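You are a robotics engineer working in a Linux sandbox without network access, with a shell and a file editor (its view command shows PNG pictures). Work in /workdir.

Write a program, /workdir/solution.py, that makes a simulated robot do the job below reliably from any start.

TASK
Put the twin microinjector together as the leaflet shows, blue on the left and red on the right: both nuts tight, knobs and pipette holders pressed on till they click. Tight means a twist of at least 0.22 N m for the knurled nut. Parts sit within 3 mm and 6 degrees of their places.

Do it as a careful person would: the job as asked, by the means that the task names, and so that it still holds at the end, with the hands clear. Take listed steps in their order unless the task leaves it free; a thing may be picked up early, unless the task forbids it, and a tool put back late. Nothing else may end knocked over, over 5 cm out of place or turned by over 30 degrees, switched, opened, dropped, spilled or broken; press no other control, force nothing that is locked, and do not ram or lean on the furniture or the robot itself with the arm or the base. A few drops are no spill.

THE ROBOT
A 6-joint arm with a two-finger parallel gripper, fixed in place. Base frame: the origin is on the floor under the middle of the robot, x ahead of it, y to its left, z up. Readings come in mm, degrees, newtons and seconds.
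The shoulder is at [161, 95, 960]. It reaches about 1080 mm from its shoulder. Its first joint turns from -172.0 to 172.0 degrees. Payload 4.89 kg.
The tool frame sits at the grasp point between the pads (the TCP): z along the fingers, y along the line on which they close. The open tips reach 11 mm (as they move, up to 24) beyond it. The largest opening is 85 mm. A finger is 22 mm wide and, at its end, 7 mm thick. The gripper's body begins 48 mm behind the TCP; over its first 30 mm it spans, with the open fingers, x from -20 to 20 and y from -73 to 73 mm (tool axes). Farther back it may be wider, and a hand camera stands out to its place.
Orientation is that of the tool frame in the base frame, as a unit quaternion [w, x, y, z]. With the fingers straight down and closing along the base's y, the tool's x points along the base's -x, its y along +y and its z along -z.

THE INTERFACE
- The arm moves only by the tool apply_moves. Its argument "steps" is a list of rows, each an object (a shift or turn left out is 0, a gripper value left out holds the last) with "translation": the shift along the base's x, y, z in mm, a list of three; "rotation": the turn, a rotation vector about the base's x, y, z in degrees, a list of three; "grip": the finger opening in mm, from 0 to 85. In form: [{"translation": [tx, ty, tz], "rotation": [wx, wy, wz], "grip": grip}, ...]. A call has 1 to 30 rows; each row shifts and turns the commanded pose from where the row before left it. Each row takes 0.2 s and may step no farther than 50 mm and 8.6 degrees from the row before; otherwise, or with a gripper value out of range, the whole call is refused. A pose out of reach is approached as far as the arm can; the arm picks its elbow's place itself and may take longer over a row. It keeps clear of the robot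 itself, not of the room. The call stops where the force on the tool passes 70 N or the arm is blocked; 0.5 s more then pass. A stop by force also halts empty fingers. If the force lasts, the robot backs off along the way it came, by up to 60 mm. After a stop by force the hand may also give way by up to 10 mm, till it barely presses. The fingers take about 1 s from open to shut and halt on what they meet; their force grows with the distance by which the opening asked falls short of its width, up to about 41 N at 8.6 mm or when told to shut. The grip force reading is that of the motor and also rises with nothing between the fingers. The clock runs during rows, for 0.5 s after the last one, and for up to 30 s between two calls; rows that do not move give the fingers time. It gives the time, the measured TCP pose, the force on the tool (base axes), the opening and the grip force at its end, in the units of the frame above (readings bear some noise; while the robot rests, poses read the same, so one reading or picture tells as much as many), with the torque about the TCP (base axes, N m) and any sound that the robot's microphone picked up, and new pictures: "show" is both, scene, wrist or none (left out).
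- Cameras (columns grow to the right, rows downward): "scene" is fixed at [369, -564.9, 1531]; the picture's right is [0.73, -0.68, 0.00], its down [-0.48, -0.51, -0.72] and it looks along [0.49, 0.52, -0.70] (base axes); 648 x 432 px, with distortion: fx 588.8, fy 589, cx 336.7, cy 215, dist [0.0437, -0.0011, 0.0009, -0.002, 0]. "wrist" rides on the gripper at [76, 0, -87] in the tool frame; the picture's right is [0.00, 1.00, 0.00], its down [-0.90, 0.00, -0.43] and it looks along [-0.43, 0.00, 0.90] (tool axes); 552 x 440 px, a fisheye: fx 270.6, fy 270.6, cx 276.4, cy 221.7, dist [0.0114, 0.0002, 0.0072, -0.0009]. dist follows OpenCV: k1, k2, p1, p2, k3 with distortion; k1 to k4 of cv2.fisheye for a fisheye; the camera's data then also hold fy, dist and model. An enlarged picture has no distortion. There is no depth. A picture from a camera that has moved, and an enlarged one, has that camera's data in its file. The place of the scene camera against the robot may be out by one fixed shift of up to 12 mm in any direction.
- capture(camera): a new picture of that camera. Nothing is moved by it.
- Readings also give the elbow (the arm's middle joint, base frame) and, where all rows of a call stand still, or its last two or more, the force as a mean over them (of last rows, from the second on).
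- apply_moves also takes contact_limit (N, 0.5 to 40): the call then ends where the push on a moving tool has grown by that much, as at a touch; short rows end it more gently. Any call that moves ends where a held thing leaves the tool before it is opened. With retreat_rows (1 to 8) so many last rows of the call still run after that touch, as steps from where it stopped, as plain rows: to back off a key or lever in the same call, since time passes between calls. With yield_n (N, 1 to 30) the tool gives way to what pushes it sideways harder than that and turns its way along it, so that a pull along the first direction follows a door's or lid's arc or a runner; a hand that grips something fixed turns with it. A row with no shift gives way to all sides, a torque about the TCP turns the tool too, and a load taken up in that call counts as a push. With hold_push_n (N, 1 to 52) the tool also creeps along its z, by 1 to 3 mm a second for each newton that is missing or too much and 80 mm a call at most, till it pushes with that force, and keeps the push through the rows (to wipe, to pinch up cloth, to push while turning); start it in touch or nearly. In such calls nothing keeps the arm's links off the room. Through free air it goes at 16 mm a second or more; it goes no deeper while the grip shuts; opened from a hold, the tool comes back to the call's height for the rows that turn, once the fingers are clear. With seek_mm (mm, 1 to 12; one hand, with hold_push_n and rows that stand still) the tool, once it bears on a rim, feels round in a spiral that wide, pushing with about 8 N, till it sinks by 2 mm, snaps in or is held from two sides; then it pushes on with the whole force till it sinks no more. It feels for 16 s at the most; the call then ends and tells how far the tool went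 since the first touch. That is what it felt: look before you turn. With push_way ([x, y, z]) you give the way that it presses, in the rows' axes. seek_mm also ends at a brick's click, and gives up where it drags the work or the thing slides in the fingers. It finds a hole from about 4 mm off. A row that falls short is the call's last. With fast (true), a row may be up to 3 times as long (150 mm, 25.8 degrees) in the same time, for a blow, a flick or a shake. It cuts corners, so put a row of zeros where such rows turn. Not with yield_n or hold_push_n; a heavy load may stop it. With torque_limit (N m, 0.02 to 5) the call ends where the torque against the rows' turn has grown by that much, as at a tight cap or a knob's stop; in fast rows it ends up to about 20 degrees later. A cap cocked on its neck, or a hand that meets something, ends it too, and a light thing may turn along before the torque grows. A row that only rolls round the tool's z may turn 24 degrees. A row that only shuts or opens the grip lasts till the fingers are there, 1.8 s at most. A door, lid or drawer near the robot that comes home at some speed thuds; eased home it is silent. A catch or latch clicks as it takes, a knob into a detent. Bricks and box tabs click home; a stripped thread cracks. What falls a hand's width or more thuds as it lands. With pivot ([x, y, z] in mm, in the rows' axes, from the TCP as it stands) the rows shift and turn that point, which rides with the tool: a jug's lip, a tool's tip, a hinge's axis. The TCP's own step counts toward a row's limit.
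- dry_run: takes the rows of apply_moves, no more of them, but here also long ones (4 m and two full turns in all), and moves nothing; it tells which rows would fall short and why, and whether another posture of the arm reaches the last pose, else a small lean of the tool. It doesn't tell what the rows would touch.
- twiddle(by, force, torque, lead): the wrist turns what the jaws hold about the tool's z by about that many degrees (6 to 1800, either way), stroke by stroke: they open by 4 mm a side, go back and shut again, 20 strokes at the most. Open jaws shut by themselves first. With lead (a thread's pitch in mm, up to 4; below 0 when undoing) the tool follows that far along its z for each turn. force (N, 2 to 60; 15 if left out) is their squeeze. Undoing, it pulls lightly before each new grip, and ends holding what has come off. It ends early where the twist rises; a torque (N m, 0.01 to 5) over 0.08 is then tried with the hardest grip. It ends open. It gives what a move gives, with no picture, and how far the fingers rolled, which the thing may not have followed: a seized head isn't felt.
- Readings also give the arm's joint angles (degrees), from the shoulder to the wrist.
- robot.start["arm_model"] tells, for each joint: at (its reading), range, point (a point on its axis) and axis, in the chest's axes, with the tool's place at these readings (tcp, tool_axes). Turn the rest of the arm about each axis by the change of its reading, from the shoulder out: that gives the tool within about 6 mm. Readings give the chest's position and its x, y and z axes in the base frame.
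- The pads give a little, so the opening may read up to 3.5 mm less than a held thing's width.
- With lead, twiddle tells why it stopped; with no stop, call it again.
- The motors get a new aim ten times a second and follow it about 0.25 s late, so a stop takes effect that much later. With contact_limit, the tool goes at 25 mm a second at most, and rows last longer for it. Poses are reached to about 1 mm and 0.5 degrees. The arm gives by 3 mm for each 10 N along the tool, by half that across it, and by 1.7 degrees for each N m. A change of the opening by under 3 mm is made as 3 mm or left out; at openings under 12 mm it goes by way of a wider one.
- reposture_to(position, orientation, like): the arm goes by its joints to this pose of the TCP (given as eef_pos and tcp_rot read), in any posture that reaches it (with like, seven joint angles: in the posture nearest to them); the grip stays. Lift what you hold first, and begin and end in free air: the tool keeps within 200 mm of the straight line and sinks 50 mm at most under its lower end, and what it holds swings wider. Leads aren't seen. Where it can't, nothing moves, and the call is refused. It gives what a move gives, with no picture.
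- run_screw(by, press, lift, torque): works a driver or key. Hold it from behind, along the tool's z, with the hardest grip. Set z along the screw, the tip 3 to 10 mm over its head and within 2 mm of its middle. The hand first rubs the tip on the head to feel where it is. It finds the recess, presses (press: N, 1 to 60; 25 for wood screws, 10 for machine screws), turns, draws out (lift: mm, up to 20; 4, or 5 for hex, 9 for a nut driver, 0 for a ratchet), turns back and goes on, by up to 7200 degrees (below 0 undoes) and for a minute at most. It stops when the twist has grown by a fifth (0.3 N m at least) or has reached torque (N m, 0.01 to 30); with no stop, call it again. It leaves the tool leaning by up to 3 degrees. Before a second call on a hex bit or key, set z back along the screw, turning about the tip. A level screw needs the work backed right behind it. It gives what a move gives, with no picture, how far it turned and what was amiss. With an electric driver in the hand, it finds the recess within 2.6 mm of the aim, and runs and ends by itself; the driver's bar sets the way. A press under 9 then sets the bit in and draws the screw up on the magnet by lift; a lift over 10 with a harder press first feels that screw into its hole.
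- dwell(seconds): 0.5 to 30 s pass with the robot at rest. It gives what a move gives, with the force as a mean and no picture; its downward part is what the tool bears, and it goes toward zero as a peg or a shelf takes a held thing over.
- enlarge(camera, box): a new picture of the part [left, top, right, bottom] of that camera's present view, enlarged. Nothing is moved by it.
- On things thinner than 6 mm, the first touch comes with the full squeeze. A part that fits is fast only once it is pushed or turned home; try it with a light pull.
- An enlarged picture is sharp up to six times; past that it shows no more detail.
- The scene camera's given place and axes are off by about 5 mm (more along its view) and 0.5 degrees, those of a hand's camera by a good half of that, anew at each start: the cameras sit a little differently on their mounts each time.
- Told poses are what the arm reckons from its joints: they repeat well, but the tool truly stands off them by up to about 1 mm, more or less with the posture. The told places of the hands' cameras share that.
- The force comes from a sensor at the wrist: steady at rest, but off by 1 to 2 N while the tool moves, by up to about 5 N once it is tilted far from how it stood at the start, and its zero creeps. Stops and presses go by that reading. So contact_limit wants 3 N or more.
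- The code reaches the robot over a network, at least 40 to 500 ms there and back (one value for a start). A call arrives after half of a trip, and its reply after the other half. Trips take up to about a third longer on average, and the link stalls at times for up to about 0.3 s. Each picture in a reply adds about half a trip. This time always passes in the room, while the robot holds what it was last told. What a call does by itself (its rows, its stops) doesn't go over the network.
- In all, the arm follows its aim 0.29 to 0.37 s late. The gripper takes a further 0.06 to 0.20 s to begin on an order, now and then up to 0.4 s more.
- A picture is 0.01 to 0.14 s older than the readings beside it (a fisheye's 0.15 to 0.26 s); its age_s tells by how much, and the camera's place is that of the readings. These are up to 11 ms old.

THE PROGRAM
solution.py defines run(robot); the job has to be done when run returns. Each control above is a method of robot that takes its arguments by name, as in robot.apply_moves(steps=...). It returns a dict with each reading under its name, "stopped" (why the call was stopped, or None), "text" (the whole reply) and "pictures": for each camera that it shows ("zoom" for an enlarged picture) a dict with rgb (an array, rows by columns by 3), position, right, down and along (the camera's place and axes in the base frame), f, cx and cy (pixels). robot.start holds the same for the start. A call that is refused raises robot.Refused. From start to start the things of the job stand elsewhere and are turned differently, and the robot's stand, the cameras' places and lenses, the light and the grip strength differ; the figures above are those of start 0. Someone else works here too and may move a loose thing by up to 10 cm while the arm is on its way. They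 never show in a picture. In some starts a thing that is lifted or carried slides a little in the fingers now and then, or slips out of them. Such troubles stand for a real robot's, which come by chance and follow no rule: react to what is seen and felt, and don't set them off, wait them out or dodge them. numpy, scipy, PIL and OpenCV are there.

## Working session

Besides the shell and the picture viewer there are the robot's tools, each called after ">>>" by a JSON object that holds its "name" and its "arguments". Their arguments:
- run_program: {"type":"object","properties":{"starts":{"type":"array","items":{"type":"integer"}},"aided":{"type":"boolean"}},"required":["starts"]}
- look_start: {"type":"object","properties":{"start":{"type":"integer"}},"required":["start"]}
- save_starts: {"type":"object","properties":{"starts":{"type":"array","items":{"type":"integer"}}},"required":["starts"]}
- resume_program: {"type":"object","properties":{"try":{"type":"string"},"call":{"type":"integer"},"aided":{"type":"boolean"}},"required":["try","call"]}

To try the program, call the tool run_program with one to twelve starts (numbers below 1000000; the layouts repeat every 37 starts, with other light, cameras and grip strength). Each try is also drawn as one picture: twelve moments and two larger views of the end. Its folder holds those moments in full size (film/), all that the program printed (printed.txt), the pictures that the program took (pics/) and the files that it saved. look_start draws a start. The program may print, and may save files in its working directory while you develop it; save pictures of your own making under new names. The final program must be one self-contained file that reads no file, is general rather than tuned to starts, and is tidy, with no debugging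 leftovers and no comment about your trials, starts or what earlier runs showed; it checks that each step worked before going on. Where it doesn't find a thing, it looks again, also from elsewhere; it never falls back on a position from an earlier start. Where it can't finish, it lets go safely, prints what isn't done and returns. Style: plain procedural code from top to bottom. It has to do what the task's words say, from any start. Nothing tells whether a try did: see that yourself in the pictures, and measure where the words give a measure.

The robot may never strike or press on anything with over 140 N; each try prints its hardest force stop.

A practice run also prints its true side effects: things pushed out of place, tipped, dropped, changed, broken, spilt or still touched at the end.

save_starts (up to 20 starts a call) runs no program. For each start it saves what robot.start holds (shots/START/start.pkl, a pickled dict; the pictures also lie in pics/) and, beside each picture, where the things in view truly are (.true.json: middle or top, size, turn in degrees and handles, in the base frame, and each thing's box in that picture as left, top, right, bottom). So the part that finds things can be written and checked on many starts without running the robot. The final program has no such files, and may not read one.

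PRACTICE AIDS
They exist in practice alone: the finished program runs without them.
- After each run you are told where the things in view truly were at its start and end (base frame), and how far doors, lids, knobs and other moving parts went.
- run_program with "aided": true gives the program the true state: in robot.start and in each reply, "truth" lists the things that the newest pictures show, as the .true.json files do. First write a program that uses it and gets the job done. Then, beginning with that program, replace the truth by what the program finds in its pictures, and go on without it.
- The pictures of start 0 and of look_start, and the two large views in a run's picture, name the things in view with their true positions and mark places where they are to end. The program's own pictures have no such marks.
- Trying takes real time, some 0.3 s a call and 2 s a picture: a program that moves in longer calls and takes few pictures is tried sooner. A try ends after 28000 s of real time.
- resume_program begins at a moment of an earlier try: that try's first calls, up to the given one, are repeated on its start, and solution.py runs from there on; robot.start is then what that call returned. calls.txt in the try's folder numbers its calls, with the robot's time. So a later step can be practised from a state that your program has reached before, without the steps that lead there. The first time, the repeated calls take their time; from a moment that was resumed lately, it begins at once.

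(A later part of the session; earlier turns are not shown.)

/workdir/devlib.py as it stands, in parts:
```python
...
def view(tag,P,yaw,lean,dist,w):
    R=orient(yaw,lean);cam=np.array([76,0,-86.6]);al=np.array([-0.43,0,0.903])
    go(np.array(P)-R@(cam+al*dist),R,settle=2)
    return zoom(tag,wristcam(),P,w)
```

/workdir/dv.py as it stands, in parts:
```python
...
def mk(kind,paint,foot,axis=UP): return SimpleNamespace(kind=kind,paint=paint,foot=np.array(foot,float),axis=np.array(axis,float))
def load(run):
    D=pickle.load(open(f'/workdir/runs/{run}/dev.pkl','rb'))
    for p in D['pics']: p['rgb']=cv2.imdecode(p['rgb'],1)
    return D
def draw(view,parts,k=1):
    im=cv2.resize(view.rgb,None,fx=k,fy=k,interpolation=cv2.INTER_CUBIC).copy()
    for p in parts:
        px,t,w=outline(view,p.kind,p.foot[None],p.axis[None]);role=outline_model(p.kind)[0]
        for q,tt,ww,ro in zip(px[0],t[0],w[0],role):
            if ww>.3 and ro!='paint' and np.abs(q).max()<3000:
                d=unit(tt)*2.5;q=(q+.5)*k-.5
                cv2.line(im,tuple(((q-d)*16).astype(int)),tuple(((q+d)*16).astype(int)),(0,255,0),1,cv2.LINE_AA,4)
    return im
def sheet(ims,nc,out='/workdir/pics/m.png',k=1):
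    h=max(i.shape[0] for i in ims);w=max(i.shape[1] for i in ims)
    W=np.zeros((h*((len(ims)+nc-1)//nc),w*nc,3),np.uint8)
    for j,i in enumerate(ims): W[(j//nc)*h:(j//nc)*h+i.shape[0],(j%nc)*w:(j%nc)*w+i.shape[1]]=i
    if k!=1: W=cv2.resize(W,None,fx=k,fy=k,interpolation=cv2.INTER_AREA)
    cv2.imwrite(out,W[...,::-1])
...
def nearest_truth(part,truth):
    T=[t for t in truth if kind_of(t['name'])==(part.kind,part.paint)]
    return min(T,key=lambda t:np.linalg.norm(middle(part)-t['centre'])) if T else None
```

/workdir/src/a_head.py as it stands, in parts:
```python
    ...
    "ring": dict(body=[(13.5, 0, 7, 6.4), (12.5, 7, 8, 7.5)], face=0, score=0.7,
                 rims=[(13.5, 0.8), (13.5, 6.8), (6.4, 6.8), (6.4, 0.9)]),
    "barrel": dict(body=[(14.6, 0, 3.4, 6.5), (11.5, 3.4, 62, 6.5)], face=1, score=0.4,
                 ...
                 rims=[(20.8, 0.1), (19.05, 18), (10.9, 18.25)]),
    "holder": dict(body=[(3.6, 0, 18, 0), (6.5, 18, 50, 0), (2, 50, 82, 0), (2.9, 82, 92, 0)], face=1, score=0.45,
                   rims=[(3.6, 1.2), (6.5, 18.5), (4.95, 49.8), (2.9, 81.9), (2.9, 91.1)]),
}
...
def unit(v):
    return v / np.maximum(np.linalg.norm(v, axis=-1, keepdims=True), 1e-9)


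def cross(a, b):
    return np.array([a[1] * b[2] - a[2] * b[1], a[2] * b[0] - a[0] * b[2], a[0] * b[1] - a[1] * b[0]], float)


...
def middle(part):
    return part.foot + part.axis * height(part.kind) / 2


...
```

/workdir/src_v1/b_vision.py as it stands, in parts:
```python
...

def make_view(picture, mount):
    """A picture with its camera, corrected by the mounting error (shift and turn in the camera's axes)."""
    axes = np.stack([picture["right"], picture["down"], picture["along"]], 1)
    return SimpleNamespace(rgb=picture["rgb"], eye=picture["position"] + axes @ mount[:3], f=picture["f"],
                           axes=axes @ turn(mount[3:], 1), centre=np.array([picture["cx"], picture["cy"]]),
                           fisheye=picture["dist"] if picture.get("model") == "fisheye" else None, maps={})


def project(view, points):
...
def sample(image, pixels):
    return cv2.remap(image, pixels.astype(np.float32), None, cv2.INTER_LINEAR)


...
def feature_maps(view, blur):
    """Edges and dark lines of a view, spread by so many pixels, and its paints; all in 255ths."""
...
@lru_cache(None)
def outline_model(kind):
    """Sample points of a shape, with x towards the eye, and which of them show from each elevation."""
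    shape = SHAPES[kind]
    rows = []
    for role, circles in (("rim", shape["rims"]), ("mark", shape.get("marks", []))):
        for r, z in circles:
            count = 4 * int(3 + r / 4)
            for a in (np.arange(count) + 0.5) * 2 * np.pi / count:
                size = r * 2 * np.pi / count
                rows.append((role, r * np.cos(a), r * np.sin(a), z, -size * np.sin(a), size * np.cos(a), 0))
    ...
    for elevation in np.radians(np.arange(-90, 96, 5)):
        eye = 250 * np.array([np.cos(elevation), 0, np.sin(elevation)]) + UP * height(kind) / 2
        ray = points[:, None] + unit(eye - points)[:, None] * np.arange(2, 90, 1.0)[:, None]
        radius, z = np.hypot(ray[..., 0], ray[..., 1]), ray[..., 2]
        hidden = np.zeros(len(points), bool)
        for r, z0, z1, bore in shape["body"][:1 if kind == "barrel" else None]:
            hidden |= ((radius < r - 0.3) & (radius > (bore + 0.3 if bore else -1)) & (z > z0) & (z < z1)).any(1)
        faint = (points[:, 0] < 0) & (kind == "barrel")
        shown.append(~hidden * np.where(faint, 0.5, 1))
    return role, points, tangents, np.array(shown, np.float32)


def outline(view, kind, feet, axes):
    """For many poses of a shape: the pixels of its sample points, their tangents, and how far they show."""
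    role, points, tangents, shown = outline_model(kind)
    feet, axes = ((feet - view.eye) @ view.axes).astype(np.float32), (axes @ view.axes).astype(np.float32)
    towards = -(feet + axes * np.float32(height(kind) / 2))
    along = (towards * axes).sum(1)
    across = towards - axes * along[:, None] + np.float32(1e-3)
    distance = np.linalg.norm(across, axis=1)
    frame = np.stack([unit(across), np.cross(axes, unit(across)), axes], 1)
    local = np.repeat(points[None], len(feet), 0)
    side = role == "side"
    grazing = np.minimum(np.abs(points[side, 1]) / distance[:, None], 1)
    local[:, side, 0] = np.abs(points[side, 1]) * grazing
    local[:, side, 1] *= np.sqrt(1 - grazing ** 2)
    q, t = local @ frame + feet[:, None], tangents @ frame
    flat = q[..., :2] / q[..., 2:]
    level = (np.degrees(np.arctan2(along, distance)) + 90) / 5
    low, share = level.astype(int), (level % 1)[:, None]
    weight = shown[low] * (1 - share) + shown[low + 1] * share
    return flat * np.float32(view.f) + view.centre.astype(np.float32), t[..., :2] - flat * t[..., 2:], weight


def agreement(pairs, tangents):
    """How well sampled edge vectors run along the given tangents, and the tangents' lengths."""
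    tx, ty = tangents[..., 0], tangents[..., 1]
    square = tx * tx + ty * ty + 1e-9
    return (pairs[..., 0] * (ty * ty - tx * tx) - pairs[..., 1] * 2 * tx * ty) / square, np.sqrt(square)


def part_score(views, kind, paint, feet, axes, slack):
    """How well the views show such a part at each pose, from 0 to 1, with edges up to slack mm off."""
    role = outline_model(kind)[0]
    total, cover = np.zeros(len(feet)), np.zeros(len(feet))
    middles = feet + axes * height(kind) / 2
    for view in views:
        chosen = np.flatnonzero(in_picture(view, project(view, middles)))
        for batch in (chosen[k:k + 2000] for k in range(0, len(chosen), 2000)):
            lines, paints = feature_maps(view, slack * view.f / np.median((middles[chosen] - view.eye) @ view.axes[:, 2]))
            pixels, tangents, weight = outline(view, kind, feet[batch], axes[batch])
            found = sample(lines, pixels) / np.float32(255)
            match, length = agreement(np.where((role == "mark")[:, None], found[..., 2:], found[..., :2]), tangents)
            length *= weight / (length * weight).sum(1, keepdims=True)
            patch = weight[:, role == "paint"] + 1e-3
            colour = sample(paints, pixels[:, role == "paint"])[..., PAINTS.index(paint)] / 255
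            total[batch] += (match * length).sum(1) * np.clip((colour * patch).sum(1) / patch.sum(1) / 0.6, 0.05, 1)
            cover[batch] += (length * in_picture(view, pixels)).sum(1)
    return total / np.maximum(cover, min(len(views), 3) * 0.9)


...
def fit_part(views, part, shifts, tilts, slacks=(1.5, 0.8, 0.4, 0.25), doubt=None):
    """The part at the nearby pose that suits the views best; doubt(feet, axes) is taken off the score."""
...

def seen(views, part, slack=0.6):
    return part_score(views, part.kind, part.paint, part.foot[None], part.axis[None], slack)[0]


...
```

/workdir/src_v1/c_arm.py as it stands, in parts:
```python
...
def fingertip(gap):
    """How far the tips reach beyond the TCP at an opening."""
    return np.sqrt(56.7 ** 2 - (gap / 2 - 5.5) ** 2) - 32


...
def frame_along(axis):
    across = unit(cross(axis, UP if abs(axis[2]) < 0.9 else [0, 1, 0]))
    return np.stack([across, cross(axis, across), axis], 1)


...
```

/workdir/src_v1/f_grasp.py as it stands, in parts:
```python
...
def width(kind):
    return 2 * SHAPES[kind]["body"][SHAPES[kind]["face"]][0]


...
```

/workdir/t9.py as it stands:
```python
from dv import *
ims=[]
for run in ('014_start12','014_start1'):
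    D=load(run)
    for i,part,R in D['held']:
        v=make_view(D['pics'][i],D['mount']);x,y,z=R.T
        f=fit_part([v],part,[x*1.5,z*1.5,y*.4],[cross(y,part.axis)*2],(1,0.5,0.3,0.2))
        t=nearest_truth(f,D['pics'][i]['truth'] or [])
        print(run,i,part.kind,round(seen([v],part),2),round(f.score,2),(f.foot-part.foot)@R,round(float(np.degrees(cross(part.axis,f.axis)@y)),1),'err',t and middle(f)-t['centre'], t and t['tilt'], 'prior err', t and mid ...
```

View /workdir/pics/m.png

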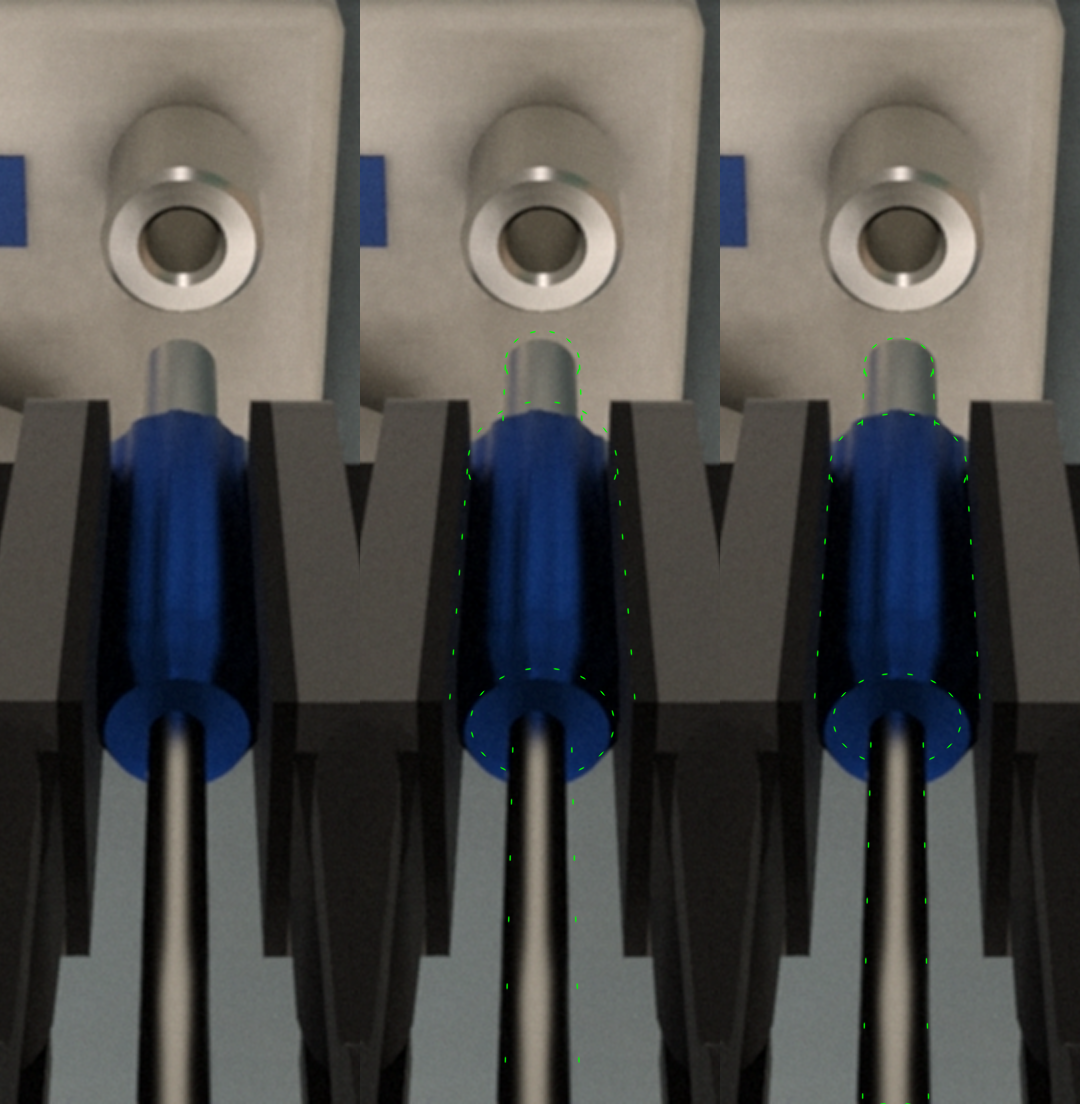

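```bash
cd /workdir && grep -E '^\[' runs/014_start1/log.txt | grep -v -e '  cand' -e '  push' | cut -c1-200 | sed -n '44,90p'; cat > t10.py <<'E'
from dv import *
D=load('014_start12')
def circ(v,part,r,z,slack,arc):
    F=frame_along(part.axis);to=v.eye-part.foot;ex=unit(to-part.axis*(to@part.axis));ey=cross(part.axis,ex)
    a=np.radians(np.linspace(*arc,60))[:,None]
    P=part.foot+part.axis*z+r*(np.cos(a)*ex+np.sin(a)*ey);T=-np.sin(a)*ex+np.cos(a)*ey
    p=project(v,P);t=project(v,P+T*.1)-p
    L=feature_maps(v,.7)[0];return agreement(sample(L,p[None])[...,:2]/255,t[None])[0].mean()
def side(v,part,r,z0,z1):
    to=v.eye-part.foot;ex=unit(to-part.axis*(to@part.axis));ey=cross(part.axis,ex);out=[]
    for s in (1,-1):
        P=part.foot+part.axis*np.linspace(z0,z1,20)[:,None]+s*r*ey
        p=project(v,P);t=project(v,P+part.axis*.1)-p
        out.append(agreement(sample(feature_maps(v,.7)[0],p[None])[...,:2]/255,t[None])[0].mean())
    return out
for i,part,R in D['held']:
    if i==94:
        v=make_view(D['pics'][i],D['mount']);x,y,z=R.T
        best=max((circ(v,mk('holder','blue',part.foot+x*dx+y*dy,part.axis),r,50,0,(0,360)),dx,dy,r) for dx in np.arange(-1.5,1.5,.1) for dy in np.arange(-.6,.6,.1) for r in np.arange(4.6,5.6,.05))
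        print(best);q=mk('holder','blue',part.foot+x*best[1]+y*best[2],part.axis)
        for name,z0,z1,rs in (('stem',3,11,np.arange(2.6,4,.05)),('rod',56,70,np.arange(1.5,2.4,.05))):
            S=np.array([side(v,q,r,z0,z1) for r in rs]);print(name,rs[S.argmax(0)],S.max(0))
        print(sorted([(round(circ(v,q,r,z,0,(-70,70)),2),round(r,2),round(z,1)) for r in np.arange(2,4,.1) for z in np.arange(-1,3,.1)])[-6:])
        print(sorted([(round(circ(v,q,r,z,0,(-50,50)),2),round(r,2),round(z,1)) for r in np.arange(5,7.2,.1) for z in np.arange(16,21,.1)])[-6:])
E
python t10.py
```

```text
[170 p56] touch [-0.41 -0.17  0.48] mouth 11.0 [-2.45 -0.23  1.98]
[174 p56] pushed [-0.41 -0.27  0.48] [-0.15  0.23  0.79] False
[180 p58] inspect barrel red 0.37 [-0.32  0.21  0.23] 0.32 true [766.0, -128.0, 820.0] 0
[180 p58] ==== nut blue
[180 p58] plan nut 0.01 (0, 17, -10, 56)
[183 p59] pre nut 0.57 [-0.15  0.08  0.  ] [784.67 309.96 754.16] true [785.0, 310.0, 754.0] 17
[186 p59] grip 42.4 37.2 [0.63 0.87 1.71] [ 0.13  0.96 -0.44] [ 0.62 -0.   34.41]
[189 p60] held nut (0.56, [-0.1, 0.4, -0.1], -0.2) (0.56, [-0.1, 0.4, -0.1], -0.3) (0.56, [-0.3, 0.5, 0.0], -0.5) [766.05 -30.58 884.31] true [766.0, -31.0, 884.0] 1
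[190 p61] base 0.76 [-0.26 -0.15 -0.01  0.  ]
[195 p61] aim [-0.12  0.83  3.67] 0.15
[197 p61] touch [ 0.08  0.43 52.07] mouth 74.0 [-0.3   0.2   0.73]
[198 p61] SEEK [-0.07 -0.2  51.77] [-0.19 -0.16  7.68] 
[199 p61] TROUBLE the nut does not find its way in
[199 p61] ==== nut blue
[201 p62] held nut (0.56, [0.2, -0.3, 0.2], 2.0) (0.56, [0.4, -0.3, 0.1], 2.2) (0.57, [1.6, -0.3, -0.9], 3.1) [767.1  -31.52 883.99] true [767.0, -32.0, 884.0] 2
[202 p63] base 0.75 [ 0.15 -0.06  0.    0.  ]
[208 p63] aim [-0.13  0.58  2.56] 2.04
[210 p63] touch [ 0.07 -0.02 50.46] mouth 74.0 [ 0.   -0.3   0.21]
[211 p63] SEEK [ 0.3   0.02 50.16] [-0.89  0.14  7.79] ]
[212 p63] TROUBLE the nut does not find its way in
[212 p63] ==== nut blue
[214 p64] held nut (0.45, [0.3, 0.2, 0.1], -0.2) (0.55, [3.2, 0.2, -1.8], 7.0) (0.54, [3.1, 0.2, -1.5], 7.1) [765.21 -31.74 886.79] true [766.0, -32.0, 886.0] 6
[216 p65] held nut (0.56, [0.1, 0.0, 0.4], -0.1) (0.56, [0.1, 0.0, 0.3], -0.3) (0.56, [-0.3, 0.1, 0.9], -0.4) [766.74 -31.52 883.53] true [768.0, -32.0, 883.0] 1
[217 p66] base 0.75 [ 0.19 -0.11  0.01  0.  ]
[221 p66] aim [ 0.16 -0.1   3.79] 0.4
[223 p66] touch [-0.01 -0.14 52.29] mouth 74.0 [0.  0.1 1. ]
[224 p66] SEEK [ 0.29  0.93 52.19] [-0.03  0.15  8.01] 3]
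[225 p66] TROUBLE the nut does not find its way in
[225 p66] ==== nut blue
[227 p67] held nut (0.55, [0.3, -0.1, 0.1], 3.0) (0.55, [0.3, -0.1, 0.1], 3.0) (0.55, [0.5, -0.1, -0.0], 3.1) [767.3  -31.85 884.65] true [767.0, -32.0, 885.0] 2
[229 p68] held nut (0.58, [-0.1, 0.1, -0.1], 0.0) (0.58, [-0.1, 0.1, -0.1], -0.0) (0.58, [-0.3, 0.1, 0.1], -0.1) [766.79 -32.44 884.54] true [767.0, -33.0, 885.0] 1
[230 p69] base 0.75 [ 0.09 -0.03  0.01  0.  ]
[233 p69] aim [-0.02 -0.    3.7 ] 0.13
[235 p69] touch [ 0.18  0.2  52.1 ] mouth 74.0 [-0.1   0.1  -0.03]
[236 p69] SEEK [ 0.38  0.4  52.12] [ 0.04 -0.07  7.55] ]
[237 p69] TROUBLE the nut does not find its way in
[237 p69] real 666.63 cpu 28.56 sim 479.0
(np.float64(0.44415580069196453), np.float64(-0.6999999999999993), np.float64(-0.30000000000000004), np.float64(4.999999999999998))
stem [3.05 3.55] [0.39 0.65]
rod [2.  1.8] [0.79 0.79]
[(np.float64(0.54), np.float64(3.3), np.float64(1.0)), (np.float64(0.54), np.float64(3.4), np.float64(1.2)), (np.float64(0.54), np.float64(3.5), np.float64(1.4)), (np.float64(0.54), np.float64(3.6), np.float64(1.5)), (np.float64(0.55), np.float64(3.4), np.float64(1.1)), (np.float64(0.55), np.float64(3.5), np.float64(1.3))]
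[(np.float64(0.61), np.float64(5.9), np.float64(17.9)), (np.float64(0.61), np.float64(5.9), np.float64(18.0)), (np.float64(0.61), np.float64(6.0), np.float64(18.2)), (np.float64(0.61), np.float64(6.1), np.float64(18.3)), (np.float64(0.61), np.float64(6.2), np.float64(18.5)), (np.float64(0.62), np.float64(6.0), np.float64(18.1))]
```

```bash
cd /workdir && python - <<'E'
s=open('src/a_head.py').read()
s=s.replace('''body=[(3.6, 0, 18, 0), (6.5, 18, 50, 0), (2, 50, 82, 0), (2.9, 82, 92, 0)], face=1, score=0.45,
                   rims=[(3.6, 1.2), (6.5, 18.5), (4.95, 49.8), (2.9, 81.9), (2.9, 91.1)]''','''body=[(3.4, 0, 18, 0), (6.5, 18, 50, 0), (1.95, 50, 82, 0), (2.9, 82, 92, 0)], face=1, score=0.45,
                   rims=[(3.4, 1.1), (6.3, 18.5), (5, 50), (2.9, 81.9), (2.9, 91.1)]''')
s=s.replace('''rims=[(13.5, 0.8), (13.5, 6.8), (6.4, 6.8), (6.4, 0.9)])''','''rims=[(13.5, 0.8), (13.5, 6.8), (6.4, 6.8), (6.4, 0.9)], squash=1.0)''')
open('src/a_head.py','w').write(s)
s=open('src/b_vision.py').read()
s=s.replace('''def make_view(picture, mount):''','''def make_view(picture, mount, gripped=False):''')
s=s.replace('''if picture.get("model") == "fisheye" else None, maps={})''','''if picture.get("model") == "fisheye" else None,
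                           gripped=gripped, maps={})''')
s=s.replace('''def outline_model(kind):
    """Sample points of a shape, with x towards the eye, and which of them show from each elevation."""''','''def outline_model(kind, gripped):
    """Sample points of a shape, with x towards the eye, and which of them show from each elevation."""''')
s=s.replace('''        shown.append(~hidden * np.where(faint, 0.5, 1))
''','''        shown.append(~hidden * np.where(faint, 0.5, 1))
    if gripped:
        r, z0, z1, _ = shape["body"][shape["face"]]
        shown *= (np.abs(points[:, 1]) < r - 1.4) | (points[:, 2] < z0 - 1) | (points[:, 2] > z1 + 1) | (role == "paint")
        points[:, :2] += shape.get("squash", 0) * unit(points[:, :2]) * [1, -1]
''')
s=s.replace('''        shown *= (np.abs''','''        shown = np.array(shown) * ((np.abs''').replace('''| (role == "paint")
        points''','''| (role == "paint"))
        points''')
s=s.replace("shown = outline_model(kind)\n","shown = outline_model(kind, view.gripped)\n")
s=s.replace("role = outline_model(kind)[0]","role = outline_model(kind, False)[0]")
open('src/b_vision.py','w').write(s)
s=open('dv.py').read().replace("outline_model(p.kind)","outline_model(p.kind,False)");open('dv.py','w').write(s)
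E
sed -i "s/D\['mount'\]);x,y,z=R.T/D['mount'],True);x,y,z=R.T/" t9.py; python t9.py
```

```text
014_start12 38 ring 0.37 0.56 [ 1.54 -0.46 -1.96] 10.1 err [-1.97 -0.67  2.09] 0 prior err [-1.14 -0.21  0.2 ]
014_start12 43 ring 0.39 0.55 [-1.88 -0.39  3.53] 3.8 err [ 1.23 -0.94 -3.73] 0 prior err [-0.93 -0.54 -0.2 ]
014_start12 44 ring 0.39 0.55 [ 1.27  0.22 -1.85] 6.0 err [ 1.   -1.27 -3.51] 3 prior err [ 1.77 -1.48 -5.39]
014_start12 51 barrel 0.39 0.43 [-0.32  0.13  0.9 ] -0.1 err [-0.9  -0.97 -0.6 ] 0 prior err [-1.19 -1.1   0.3 ]
014_start12 56 barrel 0.38 0.42 [-0.4  -0.59  0.54] -0.2 err [-0.62 -0.44 -0.74] 1 prior err [-0.93  0.14 -0.2 ]
014_start12 61 nut 0.56 0.58 [ 0.55 -0.24 -0.08] 0.6 err [-1.19 -1.06 -0.22] 0 prior err [-0.77 -0.82 -0.3 ]
014_start12 66 nut 0.56 0.57 [-0.16 -0.28  0.05] -0.2 err [-1.16 -0.78 -0.66] 0 prior err [-1.26 -0.5  -0.6 ]
014_start12 68 nut 0.35 0.52 [ 1.5   0.18 -0.24] 5.3 err [-0.93 -0.92  0.1 ] 6 prior err [-0.68 -1.09 -0.08]
014_start12 69 nut 0.54 0.55 [ 0.04 -0.11 -0.46] -0.6 err [-0.95 -1.14 -0.05] 0 prior err [-0.73 -1.03 -0.5 ]
014_start12 74 piston 0.42 0.43 [-0.97  0.    1.44] -0.1 err [-0.78 -0.95 -1.34] 0 prior err [-1.71 -0.96  0.1 ]
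014_start12 79 piston 0.39 0.43 [-0.65 -0.16  1.32] 0.3 err [-0.62 -0.07 -1.52] 1 prior err [-1.46  0.09 -0.2 ]
014_start12 84 knob 0.48 0.54 [-1.14 -0.2   0.89] -0.5 err [-0.23 -0.98 -1.19] 0 prior err [-1.3  -0.77 -0.3 ]
014_start12 89 knob 0.53 0.57 [-1.06 -0.36  0.97] -0.5 err [-0.26 -0.66 -0.68] 1 prior err [-1.23 -0.3   0.3 ]
014_start12 94 holder 0.31 0.48 [-1.76 -0.37  1.83] 0.6 err [ 0.18 -0.46 -1.43] 0 prior err [-2.1 -0.1  0.4]
014_start12 95 holder 0.45 0.46 [ 1.12 -0.23  0.03] 0.5 err [ 4.61 -0.9  -8.15] 1 prior err [ 5.31 -0.67 -8.09]
014_start12 194 holder 0.27 0.45 [-2.31 -0.28  3.19] -2.0 err [ 2.07 -1.02  0.01] 1 prior err [-0.08 -0.14 -0.63]
014_start12 195 holder 0.24 0.44 [ 1.22  0.23 -3.64] 1.6 err [ 1.32 -1.24  0.29] 4 prior err [ 3.61 -2.07 -0.48]
014_start12 197 holder 0.15 0.39 [-0.11 -0.32 -3.77] 1.0 err [ 1.96 -1.22  0.01] 2 prior err [ 4.41 -1.54 -1.96]
014_start12 199 holder 0.16 0.34 [ 0.09  0.2  -3.57] 2.2 err [ 2.56 -1.94  0.15] 4 prior err [ 3.78 -2.47 -1.59]
014_start1 39 ring 0.45 0.59 [ 0.83  0.32 -0.89] 8.7 err [-0.28  0.84  1.22] 1 prior err [-0.05  0.51  0.38]
014_start1 44 ring 0.38 0.59 [-2.34  0.24  3.23] 3.9 err [ 2.06  0.57 -3.01] 0 prior err [-0.53  0.36  0.24]
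014_start1 49 barrel 0.4 0.44 [-0.48  0.42  0.63] 0.1 err [-0.19  0.47 -0.8 ] 0 prior err [-0.75  0.04 -0.16]
014_start1 54 barrel 0.33 0.43 [-0.42  0.25  0.4 ] 0.6 err [ 0.2   0.25 -0.67] 1 prior err [-0.52  0.   -0.26]
014_start1 59 nut 0.53 0.58 [-0.27  0.47 -0.25] -0.7 err [0.13 0.47 0.44] 1 prior err [ 0.03 -0.    0.19]
014_start1 61 nut 0.47 0.57 [ 1.26 -0.31 -0.77] 2.6 err [-0.82  0.47  0.97] 2 prior err [-0.19  0.79  0.21]
014_start1 63 nut 0.41 0.54 [ 2.03  0.14 -1.12] 5.8 err [0.15 0.23 0.18] 6 prior err [ 0.86  0.09 -0.81]
014_start1 64 nut 0.53 0.55 [-0.97  0.02  1.21] -1.1 err [-0.33  0.47 -0.07] 1 prior err [-1.22  0.44  0.98]
014_start1 66 nut 0.38 0.53 [-0.24 -0.06  0.47] 2.4 err [ 0.78  0.18 -0.62] 2 prior err [-0.1   0.24 -0.18]
014_start1 67 nut 0.53 0.56 [-0.68  0.1   0.28] -0.6 err [ 0.29  0.57 -0.69] 1 prior err [-0.29  0.47 -0.55]
```

```bash
cd /workdir && cat > t10.py <<'E'
from dv import *
def circ(v,part,a_,b_,z,dx,dy):
    to=v.eye-part.foot;ex=unit(to-part.axis*(to@part.axis));ey=cross(part.axis,ex)
    a=np.radians(np.linspace(0,360,60))[:,None]
    P=part.foot+part.axis*z+(dx+a_*np.cos(a))*ex+(dy+b_*np.sin(a))*ey;T=-a_*np.sin(a)*ex+b_*np.cos(a)*ey
    p=project(v,P);t=project(v,P+T*.01)-p
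    L=feature_maps(v,.7)[0];return agreement(sample(L,p[None])[...,:2]/255,t[None])[0].mean()
ims=[]
for run in ('014_start12','014_start1'):
  D=load(run)
  for i,part,R in D['held']:
    if part.kind=='ring' and (run,i)!=('014_start12',44):
        v=make_view(D['pics'][i],D['mount']);x,y,z=R.T
        for r in (6.4,13.3):
            best=max((round(circ(v,part,a,b,7,dx,dy),2),round(a,1),round(b,1),round(dx,1),round(dy,1)) for dx in np.arange(-.6,.7,.2) for dy in np.arange(-.6,.7,.2) for a in r+np.arange(-.6,1.3,.15) for b in r+np.arange(-1.5,.4,.15))
            print(run,i,np.array(best))
        q=project(v,middle(part)).astype(int);ims.append(cv2.resize(v.rgb[q[1]-110:q[1]+110,q[0]-120:q[0]+120],None,fx=1.6,fy=1.6))
sheet(ims,2)
E
python t10.py
```

```text
014_start12 38 [0.55 6.6  6.1  0.2  0.4 ]
014_start12 38 [ 0.47 13.3  12.7   0.2   0.4 ]
014_start12 43 [0.52 6.6  6.1  0.6  0.6 ]
014_start12 43 [ 0.47 13.3  12.6   0.6   0.6 ]
014_start1 39 [ 0.62  6.6   6.1   0.4  -0.4 ]
014_start1 39 [ 0.53 12.8  11.8  -0.6  -0.4 ]
014_start1 44 [ 0.63  6.4   6.1   0.   -0.2 ]
014_start1 44 [ 0.49 13.3  12.6   0.   -0.2 ]
```

View /workdir/pics/m.png

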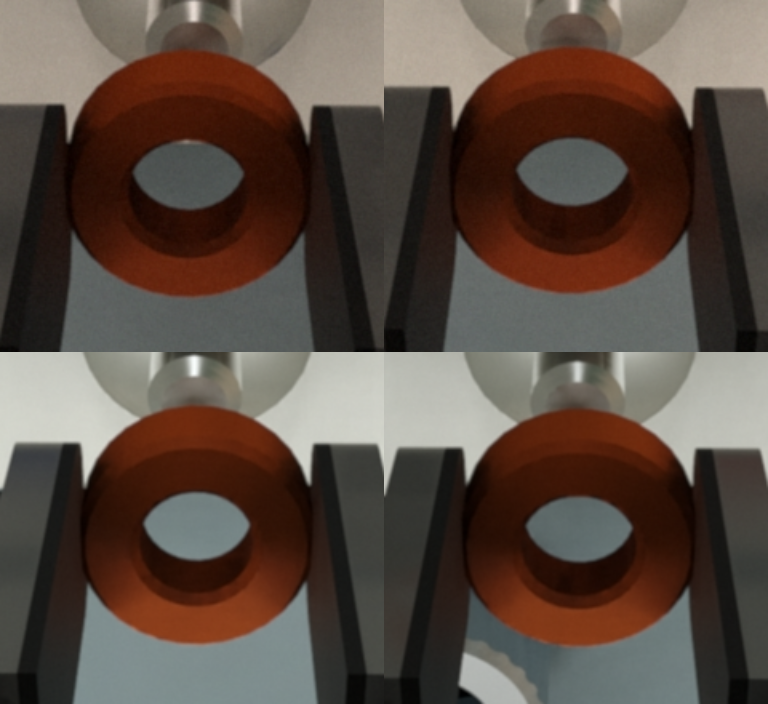

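```bash
cd /workdir && python - <<'E'
s=open('src/a_head.py').read()
s=s.replace("squash=1.0","squash=0.94")
open('src/a_head.py','w').write(s)
s=open('src/b_vision.py').read()
s=s.replace('''        points[:, :2] += shape.get("squash", 0) * unit(points[:, :2]) * [1, -1]
''','''        points[:, 1] *= shape.get("squash", 1)
''')
s=s.replace('''def seen(views''','''def fit_held(view, part, p, R):
    """The pose of a gripped part; it is taken to have slid, shifted or tipped only where the view clearly says so."""
    level, across = (p + R[:, 2] * (fingertip(width(part.kind)) - 5) - part.foot) @ part.axis, cross(R[:, 1], part.axis)

    def doubt(feet, axes):
        moved = feet - part.foot + (axes - part.axis) * level
        offs = np.stack([moved @ part.axis / 0.7, moved @ across / 1.2, (axes - part.axis) @ across / np.radians(1.5)]) ** 2
        return 0.06 * (offs / (1 + offs)).sum(0)

    fits = []
    for slide, drift, tip in ((0.5, 0.7, 1.2), (5, 0.5, 1.2), (0.5, 4, 1.2), (0.7, 1.5, 7), (4, 3, 6)):
        slacks = (0.5, 0.3, 0.2) if tip < 2 and max(slide, drift) < 1 else (2, 1, 0.5, 0.3, 0.2)
        fits.append(fit_part([view], part, [part.axis * slide, across * drift, R[:, 1] * 0.4], [across * tip], slacks, doubt))
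    return max(fits, key=lambda fit: seen([view], fit, 0.3) - doubt(fit.foot[None], fit.axis[None])[0])


def seen(views''')
open('src/b_vision.py','w').write(s)
E
cat > t9.py <<'E'
from dv import *
ims=[]
for run in sys.argv[1:]:
    D=load(run)
    for i,part,R in D['held']:
        v=make_view(D['pics'][i],D['mount'],True);x,y,z=R.T
        t0=time.time()
        f=fit_part([v],part,[x*1.5,z*1.5,y*.4],[cross(y,part.axis)*2],(1,0.5,0.3,0.2))
        g=fit_held(v,part,np.array(D['pics'][i]['pose'][0]),R)
        t=nearest_truth(f,D['pics'][i]['truth'] or [])
        print(run[4:],i,part.kind,round(seen([v],part),2),*[(round(float(h.score),2),((h.foot-part.foot)@R).round(1).tolist(),round(float(np.degrees(cross(part.axis,h.axis)@y)),1)) for h in (f,g)],'err',t and (middle(g)-t['centre']).round(1), t and t['tilt'],round(time.time()-t0,1))
E
python t9.py 014_start12 014_start1
```

```text
start12 38 ring 0.52 (0.55, [-0.6, -0.5, 0.7], -0.3) (0.55, [-0.1, -0.5, 0.0], 0.1) err [-1.  -0.7  0.2] 0 0.5
start12 43 ring 0.51 (0.58, [-0.3, -0.6, 1.1], -0.0) (0.57, [0.3, -0.6, 0.2], 0.2) err [-1.3 -1.1 -0.4] 0 0.5
start12 44 ring 0.47 (0.57, [2.7, 0.1, -4.1], 2.0) (0.55, [0.4, 0.2, -1.3], -0.4) err [ 1.4 -1.2 -4.1] 3 0.5
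start12 51 barrel 0.39 (0.43, [-0.3, 0.1, 0.9], -0.1) (0.43, [-0.0, 0.1, 0.4], -0.2) err [-1.3 -1.  -0.1] 0 1.0
start12 56 barrel 0.38 (0.42, [-0.4, -0.6, 0.5], -0.2) (0.41, [-0.2, -0.6, 0.2], -0.2) err [-0.9 -0.5 -0.4] 1 1.0
start12 61 nut 0.56 (0.58, [0.5, -0.2, -0.1], 0.6) (0.59, [0.3, -0.2, 0.1], 0.3) err [-1.  -1.1 -0.4] 0 0.6
start12 66 nut 0.56 (0.57, [-0.2, -0.3, 0.1], -0.2) (0.57, [-0.1, -0.3, 0.0], -0.2) err [-1.2 -0.8 -0.6] 0 0.5
start12 68 nut 0.35 (0.52, [1.5, 0.2, -0.2], 5.3) (0.52, [1.4, 0.2, -0.1], 5.2) err [-0.9 -0.9  0. ] 6 0.5
start12 69 nut 0.54 (0.55, [0.0, -0.1, -0.5], -0.6) (0.55, [-0.1, -0.1, -0.1], -0.4) err [-0.7 -1.1 -0.4] 0 0.5
start12 74 piston 0.42 (0.43, [-1.0, 0.0, 1.4], -0.1) (0.43, [-0.3, -0.0, 0.2], -0.3) err [-1.6 -1.  -0.1] 0 0.6
start12 79 piston 0.39 (0.43, [-0.7, -0.2, 1.3], 0.3) (0.42, [-0.1, -0.3, 0.1], -0.0) err [-1.4 -0.2 -0.3] 1 0.6
start12 84 knob 0.48 (0.54, [-1.1, -0.2, 0.9], -0.5) (0.53, [-0.5, -0.2, 0.2], 0.0) err [-0.8 -1.  -0.5] 0 0.5
start12 89 knob 0.53 (0.57, [-1.1, -0.4, 1.0], -0.5) (0.56, [-0.3, -0.3, 0.2], 0.1) err [-1.  -0.6  0.1] 1 0.5
start12 94 holder 0.31 (0.48, [-1.8, -0.4, 1.8], 0.6) (0.42, [-0.7, -0.4, 0.1], -0.0) err [-1.4 -0.5  0.3] 0 0.6
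start12 95 holder 0.45 (0.46, [1.1, -0.2, 0.0], 0.5) (0.46, [1.0, -0.2, 0.0], 0.4) err [ 4.6 -0.9 -8.2] 1 0.6
start12 194 holder 0.27 (0.45, [-2.3, -0.3, 3.2], -2.0) (0.46, [-1.8, -0.3, 2.3], -0.1) err [ 2.6 -1.2 -0. ] 1 0.6
start12 195 holder 0.24 (0.44, [1.2, 0.2, -3.6], 1.6) (0.46, [-0.3, 0.2, -0.5], -0.2) err [ 3.3 -1.8  0. ] 4 0.6
start12 197 holder 0.15 (0.39, [-0.1, -0.3, -3.8], 1.0) (0.36, [-2.1, -0.3, -1.5], 0.1) err [ 4.2 -1.8  0.6] 2 0.6
start12 199 holder 0.16 (0.34, [0.1, 0.2, -3.6], 2.2) (0.32, [-1.6, 0.2, -1.3], 0.2) err [ 3.7 -2.2  0.5] 4 0.6
start1 39 ring 0.57 (0.58, [-1.1, 0.3, 1.5], -2.2) (0.58, [0.0, 0.3, 0.1], -0.3) err [-0.1  0.8  0.3] 1 0.5
start1 44 ring 0.57 (0.6, [-1.1, 0.2, 1.2], -0.1) (0.6, [-0.3, 0.2, 0.1], 0.4) err [-0.2  0.6  0.1] 0 0.5
start1 49 barrel 0.4 (0.44, [-0.5, 0.4, 0.6], 0.1) (0.43, [-0.3, 0.5, 0.2], -0.0) err [-0.5  0.5 -0.4] 0 1.0
start1 54 barrel 0.33 (0.43, [-0.4, 0.3, 0.4], 0.6) (0.42, [-0.3, 0.3, 0.1], 0.4) err [-0.   0.3 -0.3] 1 1.0
start1 59 nut 0.53 (0.58, [-0.3, 0.5, -0.2], -0.7) (0.58, [-0.2, 0.5, -0.1], -0.5) err [0.1 0.5 0.3] 1 0.6
start1 61 nut 0.47 (0.57, [1.3, -0.3, -0.8], 2.6) (0.57, [0.3, -0.3, -0.1], 1.9) err [-0.1  0.5  0.3] 2 0.6
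start1 63 nut 0.41 (0.54, [2.0, 0.1, -1.1], 5.8) (0.53, [1.6, 0.2, -0.3], 5.9) err [ 0.6  0.2 -0.6] 6 0.6
start1 64 nut 0.53 (0.55, [-1.0, 0.0, 1.2], -1.1) (0.54, [-0.0, 0.0, 0.3], -0.5) err [-1.2  0.5  0.7] 1 0.6
start1 66 nut 0.38 (0.53, [-0.2, -0.1, 0.5], 2.4) (0.53, [-0.1, -0.1, 0.0], 2.1) err [ 0.5  0.2 -0.2] 2 0.6
start1 67 nut 0.53 (0.56, [-0.7, 0.1, 0.3], -0.6) (0.56, [-0.4, 0.1, 0.0], -0.4) err [ 0.   0.6 -0.5] 1 0.6
```

```bash
cd /workdir && cat > t10.py <<'E'
from dv import *
D=load('014_start12');ims=[]
for i,part,R in D['held']:
    if i in (194,):
        v=make_view(D['pics'][i],D['mount'],True);x,y,z=R.T
        f=fit_held(v,part,np.array(D['pics'][i]['pose'][0]),R)
        q=project(v,middle(part)).astype(int);k=2
        for parts in ([],[part],[f]):
            a=draw(v,parts,k);ims.append(a[:,(q[0]-90)*k:(q[0]+90)*k])
sheet(ims,3)
E
python t10.py
```

```text
(no output)
```

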